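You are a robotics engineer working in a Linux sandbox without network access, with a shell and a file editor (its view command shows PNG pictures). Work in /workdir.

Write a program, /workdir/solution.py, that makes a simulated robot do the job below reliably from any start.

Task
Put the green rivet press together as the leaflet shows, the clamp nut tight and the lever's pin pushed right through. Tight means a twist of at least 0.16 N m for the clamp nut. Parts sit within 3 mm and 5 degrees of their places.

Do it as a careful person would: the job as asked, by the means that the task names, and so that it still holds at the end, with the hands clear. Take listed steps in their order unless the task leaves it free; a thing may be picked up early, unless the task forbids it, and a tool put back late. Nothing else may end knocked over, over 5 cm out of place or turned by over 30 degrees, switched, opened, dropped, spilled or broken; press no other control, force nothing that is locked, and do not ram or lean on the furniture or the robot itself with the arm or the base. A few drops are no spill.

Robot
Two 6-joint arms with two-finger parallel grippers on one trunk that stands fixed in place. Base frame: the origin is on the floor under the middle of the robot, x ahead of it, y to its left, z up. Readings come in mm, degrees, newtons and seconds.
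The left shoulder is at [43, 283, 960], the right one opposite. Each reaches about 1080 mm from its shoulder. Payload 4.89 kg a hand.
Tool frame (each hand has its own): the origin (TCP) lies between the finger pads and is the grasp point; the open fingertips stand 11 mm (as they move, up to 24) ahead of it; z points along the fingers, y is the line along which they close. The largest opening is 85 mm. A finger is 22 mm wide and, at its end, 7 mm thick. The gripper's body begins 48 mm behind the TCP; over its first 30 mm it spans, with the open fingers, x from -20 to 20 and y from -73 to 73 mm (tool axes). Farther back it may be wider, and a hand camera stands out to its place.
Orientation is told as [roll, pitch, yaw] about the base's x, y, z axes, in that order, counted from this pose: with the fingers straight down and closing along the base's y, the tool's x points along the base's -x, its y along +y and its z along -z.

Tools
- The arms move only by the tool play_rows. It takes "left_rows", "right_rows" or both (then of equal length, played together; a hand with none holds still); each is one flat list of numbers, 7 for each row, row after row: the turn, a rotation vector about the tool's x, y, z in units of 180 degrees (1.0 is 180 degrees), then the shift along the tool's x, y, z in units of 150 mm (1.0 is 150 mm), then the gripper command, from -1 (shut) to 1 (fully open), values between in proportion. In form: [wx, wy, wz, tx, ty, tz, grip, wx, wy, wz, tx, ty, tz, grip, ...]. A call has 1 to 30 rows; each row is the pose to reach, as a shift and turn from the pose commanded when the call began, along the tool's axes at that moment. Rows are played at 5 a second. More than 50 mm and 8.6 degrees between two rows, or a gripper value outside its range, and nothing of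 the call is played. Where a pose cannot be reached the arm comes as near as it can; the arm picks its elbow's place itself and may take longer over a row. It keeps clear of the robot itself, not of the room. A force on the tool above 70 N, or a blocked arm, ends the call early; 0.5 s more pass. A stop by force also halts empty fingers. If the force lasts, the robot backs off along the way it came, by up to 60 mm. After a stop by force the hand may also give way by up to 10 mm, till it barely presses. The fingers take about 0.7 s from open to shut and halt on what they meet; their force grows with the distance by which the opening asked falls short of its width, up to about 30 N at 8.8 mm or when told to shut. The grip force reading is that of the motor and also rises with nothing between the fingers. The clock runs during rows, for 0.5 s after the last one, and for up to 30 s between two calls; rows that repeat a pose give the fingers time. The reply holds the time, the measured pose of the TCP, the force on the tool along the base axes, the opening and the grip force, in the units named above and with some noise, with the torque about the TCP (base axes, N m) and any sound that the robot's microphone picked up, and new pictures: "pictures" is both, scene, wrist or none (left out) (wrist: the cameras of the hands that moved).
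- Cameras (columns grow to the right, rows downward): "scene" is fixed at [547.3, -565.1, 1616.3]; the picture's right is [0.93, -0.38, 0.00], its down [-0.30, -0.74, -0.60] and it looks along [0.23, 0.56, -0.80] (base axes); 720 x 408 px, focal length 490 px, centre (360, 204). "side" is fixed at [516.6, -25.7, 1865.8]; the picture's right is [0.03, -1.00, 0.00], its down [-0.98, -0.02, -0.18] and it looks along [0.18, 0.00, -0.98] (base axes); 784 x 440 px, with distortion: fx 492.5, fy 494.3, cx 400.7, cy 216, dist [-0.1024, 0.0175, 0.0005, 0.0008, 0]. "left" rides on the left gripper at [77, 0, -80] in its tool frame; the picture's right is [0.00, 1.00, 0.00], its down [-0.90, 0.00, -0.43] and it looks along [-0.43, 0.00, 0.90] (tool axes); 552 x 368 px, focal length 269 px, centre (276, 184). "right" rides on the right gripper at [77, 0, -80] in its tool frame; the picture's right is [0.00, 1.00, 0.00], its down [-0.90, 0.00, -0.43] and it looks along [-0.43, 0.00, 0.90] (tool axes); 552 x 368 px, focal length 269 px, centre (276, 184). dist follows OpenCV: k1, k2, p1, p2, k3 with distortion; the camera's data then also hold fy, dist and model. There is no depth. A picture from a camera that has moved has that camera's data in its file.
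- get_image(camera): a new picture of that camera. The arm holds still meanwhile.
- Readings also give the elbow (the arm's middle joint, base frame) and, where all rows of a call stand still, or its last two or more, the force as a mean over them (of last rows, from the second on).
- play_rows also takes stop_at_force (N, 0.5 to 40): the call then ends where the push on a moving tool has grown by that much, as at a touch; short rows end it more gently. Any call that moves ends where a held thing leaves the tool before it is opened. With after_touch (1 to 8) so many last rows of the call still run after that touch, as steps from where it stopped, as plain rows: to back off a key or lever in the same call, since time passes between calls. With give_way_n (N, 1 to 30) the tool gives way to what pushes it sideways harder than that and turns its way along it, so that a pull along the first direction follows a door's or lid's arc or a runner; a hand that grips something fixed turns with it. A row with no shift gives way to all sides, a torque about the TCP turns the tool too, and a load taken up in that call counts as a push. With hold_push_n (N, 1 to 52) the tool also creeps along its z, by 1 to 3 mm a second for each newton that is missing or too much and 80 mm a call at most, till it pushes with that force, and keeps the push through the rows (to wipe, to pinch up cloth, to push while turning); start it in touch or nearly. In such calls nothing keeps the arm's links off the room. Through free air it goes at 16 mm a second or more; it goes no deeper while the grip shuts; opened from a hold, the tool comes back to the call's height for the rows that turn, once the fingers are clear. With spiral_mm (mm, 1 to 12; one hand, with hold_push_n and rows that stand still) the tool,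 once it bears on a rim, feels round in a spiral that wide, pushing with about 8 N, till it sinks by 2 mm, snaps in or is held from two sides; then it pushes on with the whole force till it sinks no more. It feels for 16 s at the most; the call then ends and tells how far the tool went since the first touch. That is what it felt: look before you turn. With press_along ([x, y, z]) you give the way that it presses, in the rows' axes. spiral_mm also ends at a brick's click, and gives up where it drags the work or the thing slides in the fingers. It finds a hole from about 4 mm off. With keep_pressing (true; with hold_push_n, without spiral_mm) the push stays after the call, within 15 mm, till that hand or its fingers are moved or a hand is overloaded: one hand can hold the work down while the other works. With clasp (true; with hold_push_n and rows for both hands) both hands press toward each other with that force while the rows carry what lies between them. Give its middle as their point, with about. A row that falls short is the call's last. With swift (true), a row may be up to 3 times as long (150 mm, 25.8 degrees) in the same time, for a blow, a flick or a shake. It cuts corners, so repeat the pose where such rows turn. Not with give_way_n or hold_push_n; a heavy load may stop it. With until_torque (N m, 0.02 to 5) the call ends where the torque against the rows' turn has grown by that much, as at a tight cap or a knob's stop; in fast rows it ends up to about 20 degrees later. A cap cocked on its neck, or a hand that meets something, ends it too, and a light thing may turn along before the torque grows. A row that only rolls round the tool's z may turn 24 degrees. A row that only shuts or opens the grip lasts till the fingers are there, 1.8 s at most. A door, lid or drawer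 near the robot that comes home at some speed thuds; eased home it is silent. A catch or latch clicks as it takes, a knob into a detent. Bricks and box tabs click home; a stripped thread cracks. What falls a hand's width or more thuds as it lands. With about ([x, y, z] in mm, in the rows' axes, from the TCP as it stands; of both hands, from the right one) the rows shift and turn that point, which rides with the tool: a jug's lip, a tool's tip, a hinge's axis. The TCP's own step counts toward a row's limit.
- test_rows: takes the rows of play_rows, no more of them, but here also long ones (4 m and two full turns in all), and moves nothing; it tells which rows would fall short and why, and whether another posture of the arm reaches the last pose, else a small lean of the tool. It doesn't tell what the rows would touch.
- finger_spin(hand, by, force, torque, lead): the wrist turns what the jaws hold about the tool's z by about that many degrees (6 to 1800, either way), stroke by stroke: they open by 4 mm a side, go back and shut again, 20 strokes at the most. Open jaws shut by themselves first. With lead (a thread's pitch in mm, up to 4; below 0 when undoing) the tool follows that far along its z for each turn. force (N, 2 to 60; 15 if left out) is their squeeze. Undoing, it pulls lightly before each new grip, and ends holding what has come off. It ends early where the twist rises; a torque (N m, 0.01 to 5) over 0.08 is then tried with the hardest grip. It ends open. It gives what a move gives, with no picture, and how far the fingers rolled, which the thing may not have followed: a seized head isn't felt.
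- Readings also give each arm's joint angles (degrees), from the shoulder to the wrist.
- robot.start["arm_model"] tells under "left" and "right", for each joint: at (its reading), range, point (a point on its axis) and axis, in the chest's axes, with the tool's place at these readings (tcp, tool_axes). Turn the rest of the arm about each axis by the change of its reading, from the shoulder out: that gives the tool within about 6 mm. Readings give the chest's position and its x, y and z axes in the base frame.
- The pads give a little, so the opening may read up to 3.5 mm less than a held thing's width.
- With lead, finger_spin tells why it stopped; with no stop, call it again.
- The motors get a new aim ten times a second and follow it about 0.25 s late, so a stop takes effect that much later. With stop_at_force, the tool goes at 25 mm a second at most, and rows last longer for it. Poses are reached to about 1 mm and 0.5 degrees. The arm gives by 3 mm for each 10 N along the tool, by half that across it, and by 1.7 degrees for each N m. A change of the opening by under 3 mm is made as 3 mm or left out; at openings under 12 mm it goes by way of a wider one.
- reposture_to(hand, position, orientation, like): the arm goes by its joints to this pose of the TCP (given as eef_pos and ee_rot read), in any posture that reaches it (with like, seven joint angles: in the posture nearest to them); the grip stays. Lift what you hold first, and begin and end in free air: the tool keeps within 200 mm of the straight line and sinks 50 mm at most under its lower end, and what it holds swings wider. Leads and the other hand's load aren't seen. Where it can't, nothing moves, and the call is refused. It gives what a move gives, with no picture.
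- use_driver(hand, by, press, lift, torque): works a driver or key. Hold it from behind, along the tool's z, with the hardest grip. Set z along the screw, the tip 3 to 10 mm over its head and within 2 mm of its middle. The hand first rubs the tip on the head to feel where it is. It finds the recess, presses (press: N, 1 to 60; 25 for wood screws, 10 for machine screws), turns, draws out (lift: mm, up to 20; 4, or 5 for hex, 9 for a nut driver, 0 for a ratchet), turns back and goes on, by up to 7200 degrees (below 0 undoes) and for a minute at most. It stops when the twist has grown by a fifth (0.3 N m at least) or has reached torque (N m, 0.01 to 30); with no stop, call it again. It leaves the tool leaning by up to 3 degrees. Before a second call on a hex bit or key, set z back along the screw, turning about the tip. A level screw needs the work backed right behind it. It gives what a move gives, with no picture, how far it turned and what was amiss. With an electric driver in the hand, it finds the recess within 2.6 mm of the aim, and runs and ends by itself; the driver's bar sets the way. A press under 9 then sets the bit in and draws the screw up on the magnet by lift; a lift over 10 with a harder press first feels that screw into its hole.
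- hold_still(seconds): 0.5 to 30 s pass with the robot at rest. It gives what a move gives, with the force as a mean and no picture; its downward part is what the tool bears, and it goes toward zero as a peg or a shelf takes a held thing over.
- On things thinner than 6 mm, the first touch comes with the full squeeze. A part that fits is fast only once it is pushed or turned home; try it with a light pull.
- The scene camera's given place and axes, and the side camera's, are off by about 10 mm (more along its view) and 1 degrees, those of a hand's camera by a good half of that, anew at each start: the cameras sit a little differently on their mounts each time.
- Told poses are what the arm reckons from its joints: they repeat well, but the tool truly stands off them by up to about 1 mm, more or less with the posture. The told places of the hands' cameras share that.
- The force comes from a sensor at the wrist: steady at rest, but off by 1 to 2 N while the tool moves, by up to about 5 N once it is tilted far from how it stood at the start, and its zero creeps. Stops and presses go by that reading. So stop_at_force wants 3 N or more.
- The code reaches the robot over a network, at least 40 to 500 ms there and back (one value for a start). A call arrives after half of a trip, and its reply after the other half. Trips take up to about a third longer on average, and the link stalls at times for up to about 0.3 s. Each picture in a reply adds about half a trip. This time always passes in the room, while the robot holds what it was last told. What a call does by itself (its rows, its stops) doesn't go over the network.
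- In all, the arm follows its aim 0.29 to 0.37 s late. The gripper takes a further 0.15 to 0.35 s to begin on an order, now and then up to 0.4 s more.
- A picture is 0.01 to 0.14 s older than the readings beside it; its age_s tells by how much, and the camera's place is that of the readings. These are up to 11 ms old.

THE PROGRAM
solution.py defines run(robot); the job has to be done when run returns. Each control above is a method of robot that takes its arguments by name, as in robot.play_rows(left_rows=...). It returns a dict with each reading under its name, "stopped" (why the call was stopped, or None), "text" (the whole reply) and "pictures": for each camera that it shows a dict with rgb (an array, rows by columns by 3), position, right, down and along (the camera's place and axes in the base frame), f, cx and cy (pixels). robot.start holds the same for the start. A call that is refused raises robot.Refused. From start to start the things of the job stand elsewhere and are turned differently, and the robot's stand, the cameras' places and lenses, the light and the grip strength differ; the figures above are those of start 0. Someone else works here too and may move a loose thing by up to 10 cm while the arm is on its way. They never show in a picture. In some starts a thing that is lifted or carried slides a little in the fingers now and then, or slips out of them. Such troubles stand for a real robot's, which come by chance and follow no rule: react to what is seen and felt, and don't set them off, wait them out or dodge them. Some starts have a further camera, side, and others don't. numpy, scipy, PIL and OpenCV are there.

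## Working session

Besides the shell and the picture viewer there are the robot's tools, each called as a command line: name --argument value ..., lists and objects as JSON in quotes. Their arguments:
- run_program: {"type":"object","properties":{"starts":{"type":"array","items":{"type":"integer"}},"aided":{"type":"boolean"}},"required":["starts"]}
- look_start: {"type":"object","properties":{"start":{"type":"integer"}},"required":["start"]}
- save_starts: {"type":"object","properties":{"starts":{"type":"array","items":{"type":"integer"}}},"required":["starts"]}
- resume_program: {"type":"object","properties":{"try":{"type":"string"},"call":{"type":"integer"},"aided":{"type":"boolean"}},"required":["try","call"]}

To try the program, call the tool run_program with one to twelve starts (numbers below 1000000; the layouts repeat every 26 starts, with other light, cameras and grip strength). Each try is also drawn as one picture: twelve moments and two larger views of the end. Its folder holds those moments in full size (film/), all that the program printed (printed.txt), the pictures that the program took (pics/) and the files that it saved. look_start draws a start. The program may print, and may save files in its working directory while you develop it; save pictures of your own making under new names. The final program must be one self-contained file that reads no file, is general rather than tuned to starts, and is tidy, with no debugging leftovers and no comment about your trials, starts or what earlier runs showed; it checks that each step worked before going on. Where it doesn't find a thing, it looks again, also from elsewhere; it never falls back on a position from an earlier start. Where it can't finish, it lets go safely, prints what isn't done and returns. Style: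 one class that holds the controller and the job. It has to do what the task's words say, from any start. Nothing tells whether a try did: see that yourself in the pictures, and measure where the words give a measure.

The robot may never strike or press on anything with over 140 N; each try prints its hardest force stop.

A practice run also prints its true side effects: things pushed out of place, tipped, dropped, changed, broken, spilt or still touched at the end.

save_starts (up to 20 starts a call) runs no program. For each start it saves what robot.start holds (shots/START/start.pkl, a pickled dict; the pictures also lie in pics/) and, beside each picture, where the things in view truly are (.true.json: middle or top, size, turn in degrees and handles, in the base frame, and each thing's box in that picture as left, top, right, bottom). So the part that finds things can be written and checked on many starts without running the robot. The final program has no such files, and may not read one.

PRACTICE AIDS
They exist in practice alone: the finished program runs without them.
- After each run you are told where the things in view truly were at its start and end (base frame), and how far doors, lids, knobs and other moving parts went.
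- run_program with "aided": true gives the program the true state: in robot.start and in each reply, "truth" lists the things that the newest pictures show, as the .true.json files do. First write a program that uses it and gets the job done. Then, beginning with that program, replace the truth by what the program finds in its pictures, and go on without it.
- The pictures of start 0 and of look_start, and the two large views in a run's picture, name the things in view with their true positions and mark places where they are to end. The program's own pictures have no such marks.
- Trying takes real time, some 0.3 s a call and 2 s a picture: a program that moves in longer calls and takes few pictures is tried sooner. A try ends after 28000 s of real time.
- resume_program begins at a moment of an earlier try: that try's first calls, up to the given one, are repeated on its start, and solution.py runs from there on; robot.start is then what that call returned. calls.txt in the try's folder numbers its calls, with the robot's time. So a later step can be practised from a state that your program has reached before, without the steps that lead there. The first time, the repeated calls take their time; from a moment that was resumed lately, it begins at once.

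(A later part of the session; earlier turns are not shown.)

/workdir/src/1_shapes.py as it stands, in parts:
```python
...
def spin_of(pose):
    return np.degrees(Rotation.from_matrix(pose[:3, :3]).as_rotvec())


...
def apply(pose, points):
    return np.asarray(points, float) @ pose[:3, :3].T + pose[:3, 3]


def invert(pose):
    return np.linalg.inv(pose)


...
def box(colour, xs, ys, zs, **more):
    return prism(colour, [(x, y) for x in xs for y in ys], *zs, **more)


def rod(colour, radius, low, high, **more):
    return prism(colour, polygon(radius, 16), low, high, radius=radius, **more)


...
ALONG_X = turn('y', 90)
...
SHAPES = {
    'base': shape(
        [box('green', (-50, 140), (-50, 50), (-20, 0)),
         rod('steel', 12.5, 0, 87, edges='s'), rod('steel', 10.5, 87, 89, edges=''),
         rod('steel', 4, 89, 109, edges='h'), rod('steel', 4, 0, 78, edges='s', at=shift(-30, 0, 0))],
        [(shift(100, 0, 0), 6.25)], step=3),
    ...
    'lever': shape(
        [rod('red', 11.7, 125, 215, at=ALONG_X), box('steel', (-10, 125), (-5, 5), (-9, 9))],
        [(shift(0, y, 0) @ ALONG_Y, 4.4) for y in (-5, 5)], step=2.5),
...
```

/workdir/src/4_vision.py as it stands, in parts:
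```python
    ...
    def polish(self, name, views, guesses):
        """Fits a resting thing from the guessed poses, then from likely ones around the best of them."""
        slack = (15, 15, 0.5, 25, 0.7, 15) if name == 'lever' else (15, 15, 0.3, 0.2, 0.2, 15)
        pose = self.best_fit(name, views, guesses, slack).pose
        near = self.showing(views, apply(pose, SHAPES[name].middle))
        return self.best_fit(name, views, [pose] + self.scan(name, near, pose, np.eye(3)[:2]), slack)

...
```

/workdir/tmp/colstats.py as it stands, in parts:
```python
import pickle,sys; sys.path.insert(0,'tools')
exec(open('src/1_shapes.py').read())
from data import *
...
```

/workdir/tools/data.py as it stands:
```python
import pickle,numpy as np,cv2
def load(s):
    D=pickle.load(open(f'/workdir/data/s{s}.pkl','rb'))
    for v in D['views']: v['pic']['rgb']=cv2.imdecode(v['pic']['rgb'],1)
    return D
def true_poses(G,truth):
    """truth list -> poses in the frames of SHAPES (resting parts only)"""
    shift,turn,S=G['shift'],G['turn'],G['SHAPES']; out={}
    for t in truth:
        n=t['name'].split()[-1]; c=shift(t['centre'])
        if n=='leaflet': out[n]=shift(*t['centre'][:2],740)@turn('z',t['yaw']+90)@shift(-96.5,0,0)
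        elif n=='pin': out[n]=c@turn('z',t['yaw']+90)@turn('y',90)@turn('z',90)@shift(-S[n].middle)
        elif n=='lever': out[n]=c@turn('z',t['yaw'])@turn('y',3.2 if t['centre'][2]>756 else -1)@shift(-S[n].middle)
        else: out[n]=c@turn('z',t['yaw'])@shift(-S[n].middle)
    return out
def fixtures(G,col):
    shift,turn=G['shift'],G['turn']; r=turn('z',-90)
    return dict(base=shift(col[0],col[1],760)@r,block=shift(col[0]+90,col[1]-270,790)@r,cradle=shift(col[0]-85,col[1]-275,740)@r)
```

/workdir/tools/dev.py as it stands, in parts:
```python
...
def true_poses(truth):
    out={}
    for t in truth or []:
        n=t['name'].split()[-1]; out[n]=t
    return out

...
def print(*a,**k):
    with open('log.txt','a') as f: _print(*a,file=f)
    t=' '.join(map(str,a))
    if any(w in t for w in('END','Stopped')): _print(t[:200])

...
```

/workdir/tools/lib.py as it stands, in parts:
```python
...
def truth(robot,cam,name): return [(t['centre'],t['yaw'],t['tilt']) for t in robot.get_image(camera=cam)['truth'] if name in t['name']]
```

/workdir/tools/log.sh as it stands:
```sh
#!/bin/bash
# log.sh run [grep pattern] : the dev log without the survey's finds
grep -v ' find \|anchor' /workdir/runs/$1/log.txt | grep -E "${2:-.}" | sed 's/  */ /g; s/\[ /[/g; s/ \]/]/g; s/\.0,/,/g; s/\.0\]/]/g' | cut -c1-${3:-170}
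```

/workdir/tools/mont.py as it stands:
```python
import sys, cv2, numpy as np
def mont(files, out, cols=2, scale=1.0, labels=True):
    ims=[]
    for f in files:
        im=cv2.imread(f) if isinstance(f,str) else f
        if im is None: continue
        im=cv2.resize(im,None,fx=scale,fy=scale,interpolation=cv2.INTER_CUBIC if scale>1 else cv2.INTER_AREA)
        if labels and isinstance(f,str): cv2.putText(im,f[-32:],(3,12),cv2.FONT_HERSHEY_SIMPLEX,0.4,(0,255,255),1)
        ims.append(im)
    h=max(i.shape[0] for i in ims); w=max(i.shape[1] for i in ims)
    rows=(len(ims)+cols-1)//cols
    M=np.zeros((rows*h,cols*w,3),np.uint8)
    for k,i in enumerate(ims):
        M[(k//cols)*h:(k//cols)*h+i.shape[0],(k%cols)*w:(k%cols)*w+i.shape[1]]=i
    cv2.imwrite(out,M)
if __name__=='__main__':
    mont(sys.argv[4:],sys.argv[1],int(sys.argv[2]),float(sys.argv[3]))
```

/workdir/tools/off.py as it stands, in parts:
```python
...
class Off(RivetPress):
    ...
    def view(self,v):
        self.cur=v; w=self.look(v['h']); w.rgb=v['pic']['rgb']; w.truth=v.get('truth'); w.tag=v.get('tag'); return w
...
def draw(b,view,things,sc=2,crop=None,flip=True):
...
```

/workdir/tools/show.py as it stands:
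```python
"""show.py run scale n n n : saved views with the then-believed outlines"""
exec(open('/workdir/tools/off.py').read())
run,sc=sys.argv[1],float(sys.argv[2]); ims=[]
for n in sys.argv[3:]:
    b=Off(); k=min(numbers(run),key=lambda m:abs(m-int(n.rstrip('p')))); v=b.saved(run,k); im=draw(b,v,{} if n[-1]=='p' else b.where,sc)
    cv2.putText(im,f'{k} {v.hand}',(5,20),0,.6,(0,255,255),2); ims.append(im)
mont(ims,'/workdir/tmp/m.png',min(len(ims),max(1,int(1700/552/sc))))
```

```bash
cd /workdir && tools/log.sh 023_start0 . 190 | awk '/STEP hang_lever/{f=1} f' | head -70; ls runs/023_start0 | head -150 | tr '\n' ' '
```

```text
[501 1207s] STEP hang_lever cpu 111
[501 1207s] plan pin none 0s
[501 1207s] plan pin right cost 4.8 open 27 w 18 pick [869.2 -307.3 769.9] yaw 13 lean 20 -> [615. 29.5 770.5] yaw 1 lean 20 2s
[501 1207s] plan pin left cost 4.1 open 36 w 18 pick [623. 29.8 767.7] yaw 1 lean 0 -> [764.6 37.3 922.9] yaw 1 lean 0 3s
[507 1228s] polish pin col 0.51 sup 0.84 err [0.6 0.3 -0.3] true [894, -302, 748] yaw -79 tilt 90
[509 1230s] polish pin col 0.53 sup 0.88 err [0.6 0.3 -0.1] true [894, -302, 748] yaw -79 tilt 90
[516 1240s] hold pin gap 17.9 shift [-0.2 0.1 0.2] turn [0.1 -0. 0.3] sup 0.80 err [1. 0.7 -0.2] true [894, -302, 793] yaw -80 tilt 90
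[521 1250s] hold pin gap 17.9 shift [-0.1 0.1 0.] turn [-0.2 -0.2 -0.1] sup 0.83 err [1.9 0.4 0.] true [638, 30, 778] yaw -89 tilt 89
[525 1258s] plan pin left cost 4.4 open 36 w 18 pick [622.9 30.1 767.3] yaw 1 lean 0 -> [764.6 37.2 922.9] yaw 1 lean 0 3s
[532 1279s] polish pin col 0.52 sup 0.79 err [-0.2 0.2 -0.] true [639, 30, 748] yaw -89 tilt 90
[534 1281s] polish pin col 0.49 sup 0.81 err [-0.1 0.3 -0.1] true [639, 30, 748] yaw -89 tilt 90
[540 1291s] hold pin gap 17.9 shift [-0.9 0.1 -0.1] turn [0.3 -0.2 0.4] sup 0.83 err [0.8 0.4 0.2] true [639, 30, 793] yaw -89 tilt 90
[540 1291s] plan lever right cost 4.2 open 41 w 23.4 pick [705.5 -260. 772.6] yaw 88 lean 10 -> [793.1 -106.4 920.6] yaw -269 lean 12 1s
[547 1310s] polish lever col 0.72 sup 0.70 err [0.5 0.8 -4.1] true [705, -210, 758] yaw -90 tilt 3
[547 1310s] plan lever right cost 4.5 open 41 w 23.4 pick [705.2 -275. 773.5] yaw 90 lean 10 -> [793.4 -131.1 920.4] yaw -269 lean 11 2s
[550 1315s] polish lever col 0.71 sup 0.76 err [0.4 0.6 -2.6] true [705, -210, 758] yaw -90 tilt 3
[553 1318s] polish lever col 0.78 sup 0.82 err [0.3 0.6 -1.3] true [705, -210, 758] yaw -90 tilt 3
[561 1330s] hold lever gap 23.9 shift [-0.3 0.1 0.7] turn [0.1 0.4 0.2] sup 0.66 err [0.1 1.2 -0.9] true [705, -210, 802] yaw -90 tilt 3
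[568 1344s] head [-0.5 0.6 60.3] [0.2 0.5 0.9] sup 0.63 err [-0.3 0.6 0.5] true [791, 61, 866] yaw -89 tilt 1
[568 1344s] hold lever gap 23.9 shift [0.1 0.1 0.4] turn [0.1 0.5 -0.1] sup 0.66 err [-0.2 0.4 -0.9] true [792, -66, 931] yaw -89 tilt 3
[568 1344s] hold pin gap 17.9 shift [0.5 0.1 -0.5] turn [0.1 0.3 -0.2] sup 0.84 err [0.1 0.8 1.] true [742, 36, 903] yaw -89 tilt 89
[569 1346s] correct lever 2.80 [0.3 0.2 -2.5] [0.1 -0.6 0.1]
[571 1346s] head [-0.5 0.6 60.1] [0. 0.5 1.] sup 0.65 err [-0.1 0.6 0.3] true [791, 61, 866] yaw -89 tilt 1
[571 1346s] hold lever gap 23.9 shift [0. -0. 0.2] turn [0.1 0.2 -0.] sup 0.67 err [-0.9 0.7 -0.6] true [793, -66, 928] yaw -89 tilt 3
[571 1346s] hold pin gap 17.9 shift [0. 0. -0.1] turn [0.1 -0. -0.] sup 0.84 err [0.1 0.8 1.] true [742, 36, 903] yaw -89 tilt 89
[572 1348s] correct lever 0.86 [0.7 -0.2 -0.2] [0.2 0.3 0.1]
[573 1351s] push lever left -0.8 calls 1 [0.7, 0.9, -2.8]
[575 1351s] head [-0.6 0.7 60.] [0. 0.6 0.9] sup 0.65 err [-0.1 0.6 0.2] true [791, 61, 866] yaw -89 tilt 1
[575 1351s] hold lever gap 23.9 shift [-0.2 0. -0.8] turn [0.1 -1. -0.1] sup 0.67 err [-0.9 0.8 -0.8] true [793, -66, 902] yaw -89 tilt 4
[575 1351s] hold pin gap 17.9 shift [-0. -0. -0.] turn [0.2 0. 0.] sup 0.84 err [0.1 0.8 1.] true [742, 36, 903] yaw -89 tilt 89
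[576 1353s] correct lever 2.49 [0.1 0.2 0.4] [-0.8 0.4 -0.4]
[577 1355s] correct pin 2.62 [0.2 -0.2 -2.5] [0. -0.6 -0.]
[579 1355s] head [-0.7 0.7 60.] [-0.2 0.7 1.] sup 0.64 err [0.2 0.7 0.1] true [791, 61, 866] yaw -89 tilt 1
[579 1355s] hold lever gap 23.9 shift [0. 0. 0.1] turn [0.1 0.1 -0.] sup 0.63 err [-0.3 0.8 -0.8] true [793, -66, 902] yaw -89 tilt 3
[579 1355s] hold pin gap 17.9 shift [0.1 0. -0.1] turn [0.1 -0. -0.] sup 0.82 err [0.1 0.5 1.2] true [743, 36, 901] yaw -89 tilt 90
[580 1357s] correct lever 1.28 [0.4 -0. -0.6] [-0.2 0.1 0.]
[581 1358s] correct pin 0.65 [-0.1 0.1 -0.3] [-0. 0.3 -0.]
[583 1358s] head [-0.6 0.7 60.] [-0.2 0.6 1.] sup 0.65 err [0.2 0.6 0.1] true [791, 61, 866] yaw -89 tilt 1
[583 1358s] hold lever gap 23.9 shift [0. -0. 0.] turn [0.1 0.1 -0.] sup 0.62 err [-0.4 0.7 -0.2] true [793, -66, 900] yaw -89 tilt 2
[583 1358s] hold pin gap 17.9 shift [0.1 -0. -0.] turn [0.1 0.1 0.] sup 0.81 err [0.3 0.7 0.5] true [742, 36, 901] yaw -89 tilt 90
[584 1360s] correct lever 1.65 [0.7 -0.1 0.3] [0.4 -0.1 0.1]
[585 1361s] correct pin 0.82 [0.7 -0.3 0.4] [-0. 0.2 0.1]
[587 1361s] head [-0.6 0.6 60.1] [-0.4 0.6 1.1] sup 0.65 err [0.4 0.6 0.2] true [791, 61, 866] yaw -89 tilt 1
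[587 1361s] hold lever gap 23.9 shift [0.2 0. 0.7] turn [0.1 0.8 -0.1] sup 0.67 err [-0.6 0.5 -0.5] true [794, -66, 900] yaw -89 tilt 2
[587 1361s] hold pin gap 17.9 shift [-0.1 0. 0.1] turn [0. -0. -0.] sup 0.84 err [0.3 0.3 1.1] true [743, 36, 901] yaw -89 tilt 90
[588 1364s] correct lever 2.96 [0.4 -0. -0.1] [0.9 0.5 -0.]
[589 1365s] correct pin 0.39 [0.1 0.1 0.] [-0. 0.5 0.1]
[591 1386s] SPIRAL from [743.1 36.1 921.1] moved [1.1 -1.9 -0.9]
 STOP 593 stopped in row 3 (left hand): it sank and bears again, or is held from two sides; the commanded pose is now the measured one
[593 1394s] SPIRAL from [744.5 34. 920.6] moved [-0.5 1.4 0.4]
[594 1396s] push pin left 20.9 calls 5 [-2, -2.4, 1.1]
[594 1396s] TROUBLE RuntimeError: the pin does not go through
[596 1400s] TROUBLE RuntimeError: there is no free way for the right hand
[598 1405s] TROUBLE RuntimeError: there is no free way for the right hand
[600 1409s] TROUBLE RuntimeError: there is no free way for the right hand
Stopped because there is no free way for the right hand. Not done: lever and pin
calls.txt film film.png log.txt pics printed.txt solution.py state0000.pkl state0092.pkl state0120.pkl state0196.pkl state0223.pkl state0248.pkl state0270.pkl state0446.pkl state0475.pkl state0501.pkl view0005.pkl view0008.pkl view0011.pkl view0016.pkl view0019.pkl view0022.pkl view0025.pkl view0028.pkl view0031.pkl view0034.pkl view0037.pkl view0044.pkl view0047.pkl view0050.pkl view0053.pkl view0056.pkl view0059.pkl view0064.pkl view0069.pkl view0072.pkl view0077.pkl view0084.pkl view0091.pkl view0097.pkl view0099.pkl view0107.pkl view0110.pkl view0112.pkl view0119.pkl view0128.pkl view0130.pkl view0144.pkl view0147.pkl view0152.pkl view0159.pkl view0163.pkl view0166.pkl view0172.pkl view0175.pkl view0178.pkl view0184.pkl view0190.pkl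 view0195.pkl view0200.pkl view0204.pkl view0211.pkl view0214.pkl view0216.pkl view0222.pkl view0228.pkl view0230.pkl view0236.pkl view0242.pkl view0247.pkl view0251.pkl view0253.pkl view0259.pkl view0262.pkl view0269.pkl view0274.pkl view0453.pkl view0455.pkl view0461.pkl view0465.pkl view0467.pkl view0474.pkl view0483.pkl view0485.pkl view0491.pkl view0494.pkl view0500.pkl view0507.pkl view0509.pkl view0516.pkl view0521.pkl view0532.pkl view0534.pkl view0540.pkl view0547.pkl view0550.pkl view0553.pkl view0561.pkl view0567.pkl view0568.pkl view0570.pkl view0571.pkl view0574.pkl view0575.pkl view0578.pkl view0579.pkl view0582.pkl view0583.pkl view0586.pkl view0587.pkl 
```

```bash
cd /workdir && export OMP_NUM_THREADS=1 OPENBLAS_NUM_THREADS=1 && python tools/show.py 023_start0 1.5 586 587 586p 587p && for r in 012 013 014 015 016 017 018; do echo $r $(ls runs/${r}_start0/pics 2>/dev/null | wc -l) $(ls runs/${r}_start0 | tr '\n' ' '); done; cat runs/023_start0/calls.txt | sed -n '560,600p' | cut -c1-150
```

```text
012 0 calls.txt film.png printed.txt solution.py
013 0 above0.pkl above1.pkl after0.pkl after1.pkl calls.txt film.png printed.txt solution.py
014 0 calls.txt film.png printed.txt solution.py
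015 0 above0.pkl above1.pkl after0.pkl after1.pkl calls.txt film.png pin0.pkl pin1.pkl pinheld.pkl printed.txt solution.py
016 0 above0.pkl above1.pkl after0.pkl after1.pkl calls.txt film.png leverabove.pkl leverabove_r.pkl leverabove_s.pkl leverdown.pkl leverheld.pkl pinbefore.pkl pinheld.pkl pinin.pkl printed.txt solution.py
017 0 calls.txt film.png leverabove.pkl leverabove_r.pkl leverdown.pkl leverheld.pkl pinbefore.pkl pinin.pkl printed.txt solution.py
018 60 away.pkl calls.txt end_l.pkl end_r.pkl film film.png pics printed.txt solution.py
560 1330.0 s play_rows
561 1330.2 s get_image
562 1334.0 s play_rows
563 1335.2 s play_rows
564 1341.2 s play_rows
565 1342.4 s play_rows
566 1343.6 s play_rows
567 1343.8 s get_image
568 1344.1 s get_image
569 1345.6 s play_rows
570 1345.8 s get_image
571 1346.1 s get_image
572 1347.5 s play_rows
573 1351.3 s play_rows
574 1351.5 s get_image
575 1351.9 s get_image
576 1353.4 s play_rows
577 1354.6 s play_rows
578 1354.8 s get_image
579 1355.1 s get_image
580 1356.6 s play_rows
581 1357.8 s play_rows
582 1358.0 s get_image
583 1358.3 s get_image
584 1359.8 s play_rows
585 1361.0 s play_rows
586 1361.2 s get_image
587 1361.5 s get_image
588 1363.8 s play_rows
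589 1365.0 s play_rows
590 1368.2 s play_rows
591 1385.6 s play_rows
592 1387.2 s play_rows
593 1394.0 s play_rows
594 1395.8 s play_rows
595 1397.8 s play_rows
596 1400.4 s play_rows
597 1402.1 s play_rows
598 1404.8 s play_rows
599 1406.6 s play_rows
600 1409.2 s play_rows
```

View /workdir/tmp/m.png

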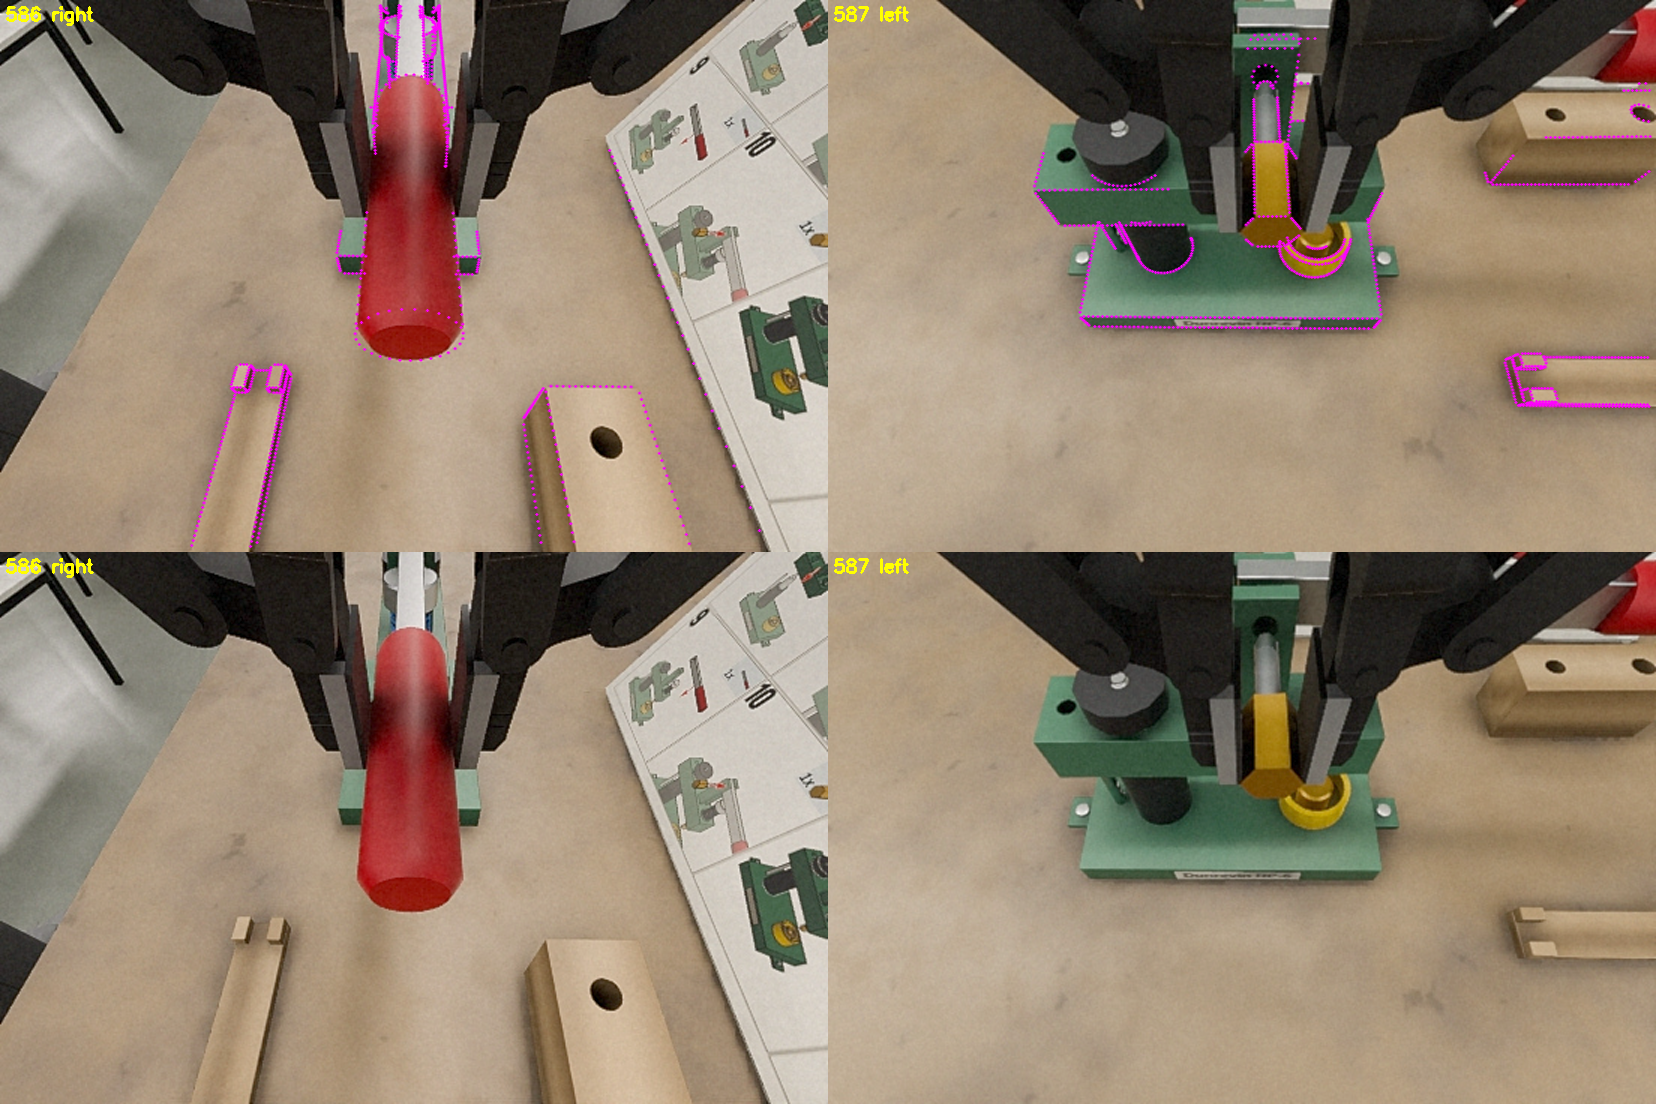

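```bash
cd /workdir && export OMP_NUM_THREADS=1 OPENBLAS_NUM_THREADS=1 && python - <<'E'
import re
s=open('src/1_shapes.py').read()
s=s.replace("""[rod('red', 11.7, 125, 215, at=ALONG_X), box('steel', (-10, 125), (-5, 5), (-9, 9))],""","""[rod('red', 11.7, 130, 210, edges='s', at=ALONG_X), rod('red', 9, 125, 215, edges='lh', at=ALONG_X),
         box('steel', (-10, 125), (-5, 5), (-9, 9))],""")
open('src/1_shapes.py','w').write(s)
E
cat > tmp/t9.py <<'E'
exec(open('/workdir/tools/off.py').read())
CAL=pickle.load(open('data/cal.pkl','rb')); ims=[]
for s in map(int,sys.argv[1:]):
    n='lever'
    D=load(s); b=Off(); b.where['base'],b.mount_error,b.bench=CAL[s]
    v=[b.view(v) for v in D['views'] if v['tag'] in('over',n)][-1]
    P={**fixtures(G,D['col']),**true_poses(G,v.truth)}; b.where.update({k:P[k] for k in P if k!='base'})
    f=b.polish(n,[v],[P[n]]); print(s,round(f.support,2),round(f.colour,2),apply(f.pose,SHAPES[n].middle)-apply(P[n],SHAPES[n].middle),spin_of(invert(P[n])@f.pose),v.truth[n]['size'],v.truth[n]['centre'],v.truth[n]['tilt'])
    ims+=[draw(b,v,{n:f.pose},2.6,800)]
mont(ims,'tmp/m.png',2)
E
python tmp/t9.py 0 3 10 11
```

```text
Traceback (most recent call last):
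  File "/workdir/tmp/t9.py", line 8, in <module>
    f=b.polish(n,[v],[P[n]]); print(s,round(f.support,2),round(f.colour,2),apply(f.pose,SHAPES[n].middle)-apply(P[n],SHAPES[n].middle),spin_of(invert(P[n])@f.pose),v.truth[n]['size'],v.truth[n]['centre'],v.truth[n]['tilt'])
                                                                                                                                                                    ~~~~~~~^^^
TypeError: list indices must be integers or slices, not str
```

View /workdir/tmp/m.png

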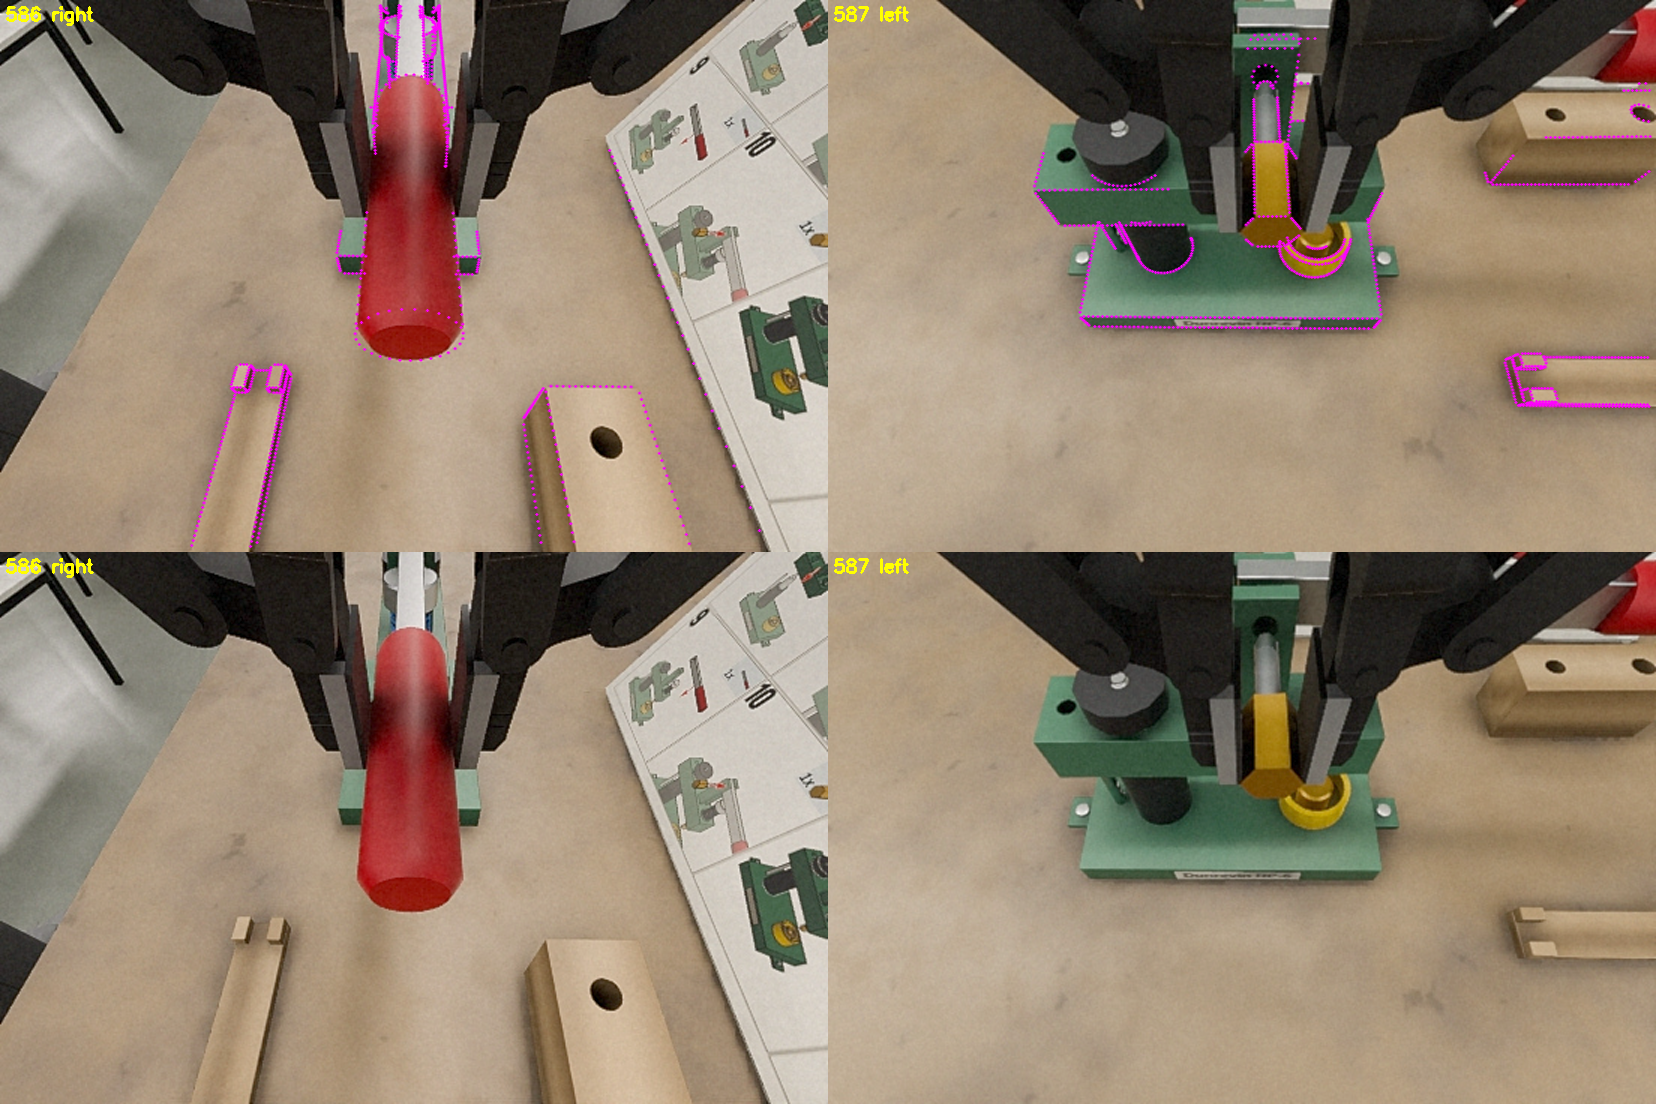

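```bash
cd /workdir && export OMP_NUM_THREADS=1 OPENBLAS_NUM_THREADS=1 && grep -n "rod('red'" src/1_shapes.py && sed -i "s/v.truth\[n\]\['size'\],v.truth\[n\]\['centre'\],v.truth\[n\]\['tilt'\]/[(t['size'],t['centre'],t['tilt']) for t in v.truth if 'lever' in t['name']]/" tmp/t9.py && python tmp/t9.py 0 3 10 11
```

```text
248:        [rod('red', 11.7, 130, 210, edges='s', at=ALONG_X), rod('red', 9, 125, 215, edges='lh', at=ALONG_X),
0 0.8 0.44 [0.2 2.  0.3] [ 0.6 -0.1 -0.1] [([225.0, 24.0, 24.0], [705.0, -210.0, 758.0], 3)]
3 0.7 0.43 [-0.3  1.6  2. ] [ 0.5 -1.  -0.5] [([225.0, 24.0, 24.0], [771.0, -125.0, 751.0], 1)]
10 0.83 0.43 [1.1 1.9 0.1] [-8.3 -0.2  0.6] [([225.0, 24.0, 24.0], [725.0, -187.0, 751.0], 9)]
11 0.78 0.6 [ 2.7 -1.7  0.1] [0.4 0.3 0.2] [([225.0, 24.0, 24.0], [706.0, -104.0, 751.0], 1)]
```

View /workdir/tmp/m.png

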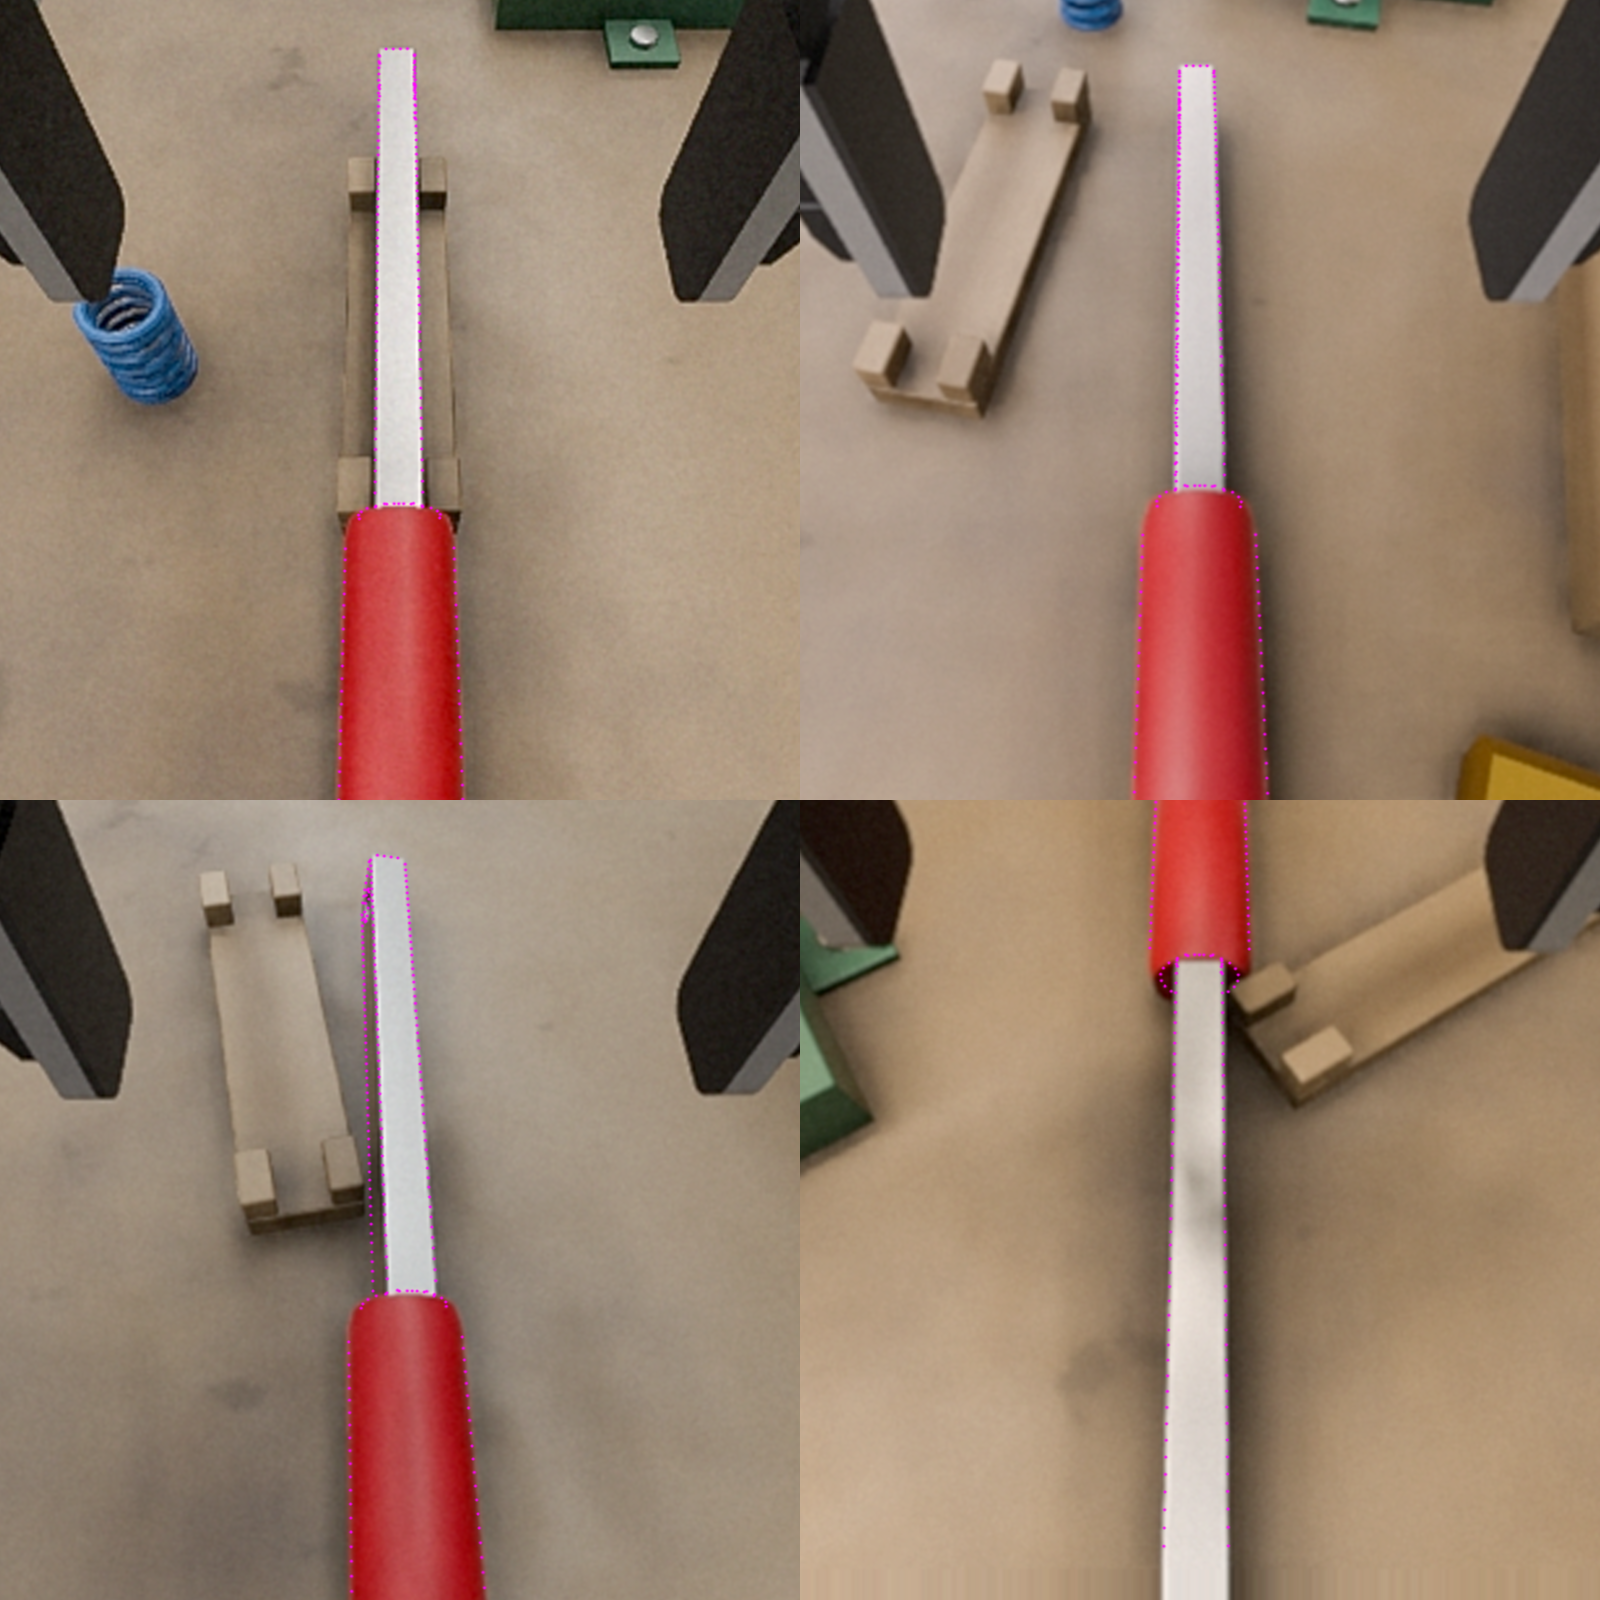

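```bash
cd /workdir && tools/log.sh 023_start0 'STEP|nip|torque stop|push |SPIRAL|off_place' 230; sed -n '276,292p;425,446p' runs/023_start0/calls.txt | tr '\n' ';'; cat runs/023_start0/printed.txt | tail -20 | cut -c1-300
```

```text
[0 0s] STEP survey cpu 0
[92 260s] STEP fit die cpu 64
[115 304s] SPIRAL from [787.8 -2.2 807.5] moved [0.3 1.4 -13.9]
[116 305s] push die left -1.3 calls 3 [0.2, -0.3, 2.9]
[119 309s] off_place die 1.2 sup 0.70 err [-0.5 0.8 -1.] true [790, 0, 763] yaw -45 tilt 0
[120 310s] STEP fit guard cpu 72
[192 459s] push guard left 0.4 calls 1 [0.9, -1.6, 2.8]
[195 463s] off_place guard 0.7 sup 0.88 err [-0.6 0.7 0.9] true [790, 0, 769] yaw 5 tilt 0
[196 464s] STEP fit collar cpu 85
[219 510s] push collar left 1.2 calls 2 [-0.5, -0.5, 0]
[222 513s] off_place collar 0.5 sup 0.66 err [-0.5 0.6 0.7] true [790, 100, 790] yaw -89 tilt 0
[223 515s] STEP fit head cpu 88
[244 561s] push head left 0.2 calls 1 [-0.6, 0.4, -5.3]
[247 565s] off_place head 1.8 sup 0.72 err [-0.2 0.1 1.5] true [791, 60, 865] yaw -90 tilt 2
[248 566s] STEP fit nut cpu 89
[265 604s] SPIRAL from [785.8 106.5 896.4] moved [0.8 0.1 -8.7]
[266 605s] push nut left -0.4 calls 3 [-5.1, -0.4, 3]
[269 609s] off_place nut 1.0 sup 0.69 err [0.3 -0.2 0.5] true [790, 100, 866] yaw -1 tilt 0
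[270 610s] STEP tighten cpu 93
[365 965s] torque stop [790.3, 99.8, 879.6] [0.4, -0.1, -56.2] [0.01, -0.01, -0.07]
[417 1028s] nip False -4 -3 -3 -4 -3 -3 1 2 2 2 1 1 2 0 1 1 0 2 2 0 1 0 2 1 2 3 2 1 0 3 1 1 1 1 1 0 1 1 1 1 1 1 1 2 1 2 0 3 1
[424 1049s] torque stop [790.1, 100.4, 878.4] [-0.1, 0.2, -56] [0.03, 0.04, -0.13]
[444 1074s] nip True -5 -4 -5 -5 -5 -6 5 7 8 10 12 14 12 14 12 16 17
[446 1077s] STEP fit spring cpu 93
[470 1132s] SPIRAL from [791.1 -4.2 891.8] moved [0.6 1.2 -2.8]
[471 1133s] push spring left 0.1 calls 3 [0.8, -0.5, 2.8]
[474 1137s] off_place spring 2.5 sup 0.69 err [-0.1 1.7 0.8] true [791, 1, 864] yaw -163 tilt 1
[475 1138s] STEP fit ram cpu 97
[497 1202s] push ram left -1.9 calls 2 [-0.8, -0.7, 1.3]
[500 1206s] off_place ram 1.9 sup 0.61 err [0.2 -0.7 0.6] true [791, 1, 844] yaw 145 tilt 1
[501 1207s] STEP hang_lever cpu 111
[573 1351s] push lever left -0.8 calls 1 [0.7, 0.9, -2.8]
[591 1386s] SPIRAL from [743.1 36.1 921.1] moved [1.1 -1.9 -0.9]
[593 1394s] SPIRAL from [744.5 34. 920.6] moved [-0.5 1.4 0.4]
[594 1396s] push pin left 20.9 calls 5 [-2, -2.4, 1.1]
276 619.4 s play_rows;277 626.0 s play_rows;278 628.2 s play_rows;279 631.8 s play_rows;280 634.2 s play_rows;281 640.0 s play_rows;282 642.2 s play_rows;283 645.9 s play_rows;284 648.3 s play_rows;285 655.3 s play_rows;286 657.5 s play_rows;287 661.1 s play_rows;288 663.1 s play_rows;289 670.5 s play_rows;290 672.7 s play_rows;291 676.3 s play_rows;292 678.8 s play_rows;425 1050.7 s play_rows;426 1051.7 s play_rows;427 1052.7 s play_rows;428 1053.7 s play_rows;429 1054.7 s play_rows;430 1055.7 s play_rows;431 1056.7 s play_rows;432 1058.5 s play_rows;433 1059.7 s play_rows;434 1060.9 s play_rows;435 1062.1 s play_rows;436 1063.3 s play_rows;437 1064.5 s play_rows;438 1065.7 s play_rows;439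 1066.9 s play_rows;440 1068.1 s play_rows;441 1069.3 s play_rows;442 1070.5 s play_rows;443 1071.8 s play_rows;444 1073.6 s play_rows;445 1075.6 s play_rows;446 1076.6 s play_rows;Stopped because there is no free way for the right hand. Not done: lever and pin
Traceback (most recent call last):
  File "solution.py", line 1388, in run
    b.run(); b.say('END',b.done,f'cpu {time.process_time():.0f}')
    ~~~~~^^
  File "solution.py", line 1281, in run
    self.park(hand)
    ~~~~~~~~~^^^^^^
  File "solution.py", line 517, in park
    self.travel(hand, goal)
    ~~~~~~~~~~~^^^^^^^^^^^^
  File "solution.py", line 509, in travel
    raise RuntimeError(f'there is no free way for the {hand} hand')
RuntimeError: there is no free way for the left hand
```

```bash
cd /workdir && export OMP_NUM_THREADS=1 OPENBLAS_NUM_THREADS=1 && python - <<'E'
exec(open('/workdir/tools/off.py').read())
CAL=pickle.load(open('data/cal.pkl','rb'))
for s in range(0,20,2):
    o=CAL[s][2].outline; D=load(s); P=true_poses(G,[t for v in D['views'][::-1] for t in v['truth']])
    print(s,o.min(0),o.max(0),D['col'][:2],' '.join(f"{n[:3]}({P[n][0,3]:.0f},{P[n][1,3]:.0f})" for n in P))
E
```

```text
0 [ 560. -590.] [1280.  680.] [790. 100.] die(880,-170) gua(939,460) col(800,231) hea(677,166) spr(640,-183) ram(892,88) lev(705,-108) pin(891,-303) nut(1026,346) lea(968,-86)
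2 [ 570. -580.] [1280.  700.] [790. 100.] die(880,-170) gua(853,369) col(672,126) hea(676,250) spr(894,134) ram(947,-301) lev(878,-83) pin(862,-322) nut(951,277) lea(1031,-54)
4 [ 620. -640.] [1340.  650.] [840.  50.] die(930,-220) gua(902,314) col(672,103) hea(844,392) spr(718,22) ram(922,-128) lev(854,-105) pin(786,-381) nut(1007,191) lea(980,-111)
6 [ 569.  -653.7] [1303.7  646.3] [790.  50.] die(880,-220) gua(976,256) col(964,11) hea(772,315) spr(781,157) ram(911,-145) lev(705,-422) pin(887,-364) nut(885,166) lea(1034,-13)
8 [ 570. -490.] [1290.  800.] [790. 200.] die(880,-70) gua(756,591) col(944,-17) hea(815,476) spr(931,231) ram(827,-1) lev(601,-68) pin(742,-248) nut(894,337) lea(1034,58)
10 [ 562.1 -558.3] [1294.   754.4] [790. 150.] die(880,-120) gua(640,152) col(900,141) hea(687,350) spr(939,259) ram(924,-1) lev(743,-86) pin(890,-254) nut(886,378) lea(1051,181)
12 [ 556.2 -501.5] [1296.9  809.5] [790. 200.] die(880,-70) gua(800,299) col(628,168) hea(760,425) spr(965,-8) ram(721,156) lev(795,-47) pin(983,-176) nut(949,285) lea(1069,206)
14 [ 570. -680.] [1290.  600.] [790.   0.] die(880,-270) gua(682,94) col(809,301) hea(623,176) spr(911,-142) ram(679,-91) lev(705,-208) pin(955,-326) nut(970,54) lea(1046,-40)
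16 [ 580. -590.] [1290.  690.] [790. 100.] die(880,-170) gua(940,253) col(748,419) hea(741,268) spr(622,60) ram(684,-103) lev(692,-384) pin(823,-296) nut(911,132) lea(1057,7)
18 [ 577.  -699.5] [1300.1  604.7] [790.   0.] die(880,-270) gua(899,104) col(709,-12) hea(672,90) spr(979,-320) ram(904,-123) lev(667,-152) pin(761,-442) nut(956,287) lea(1025,-1)
```

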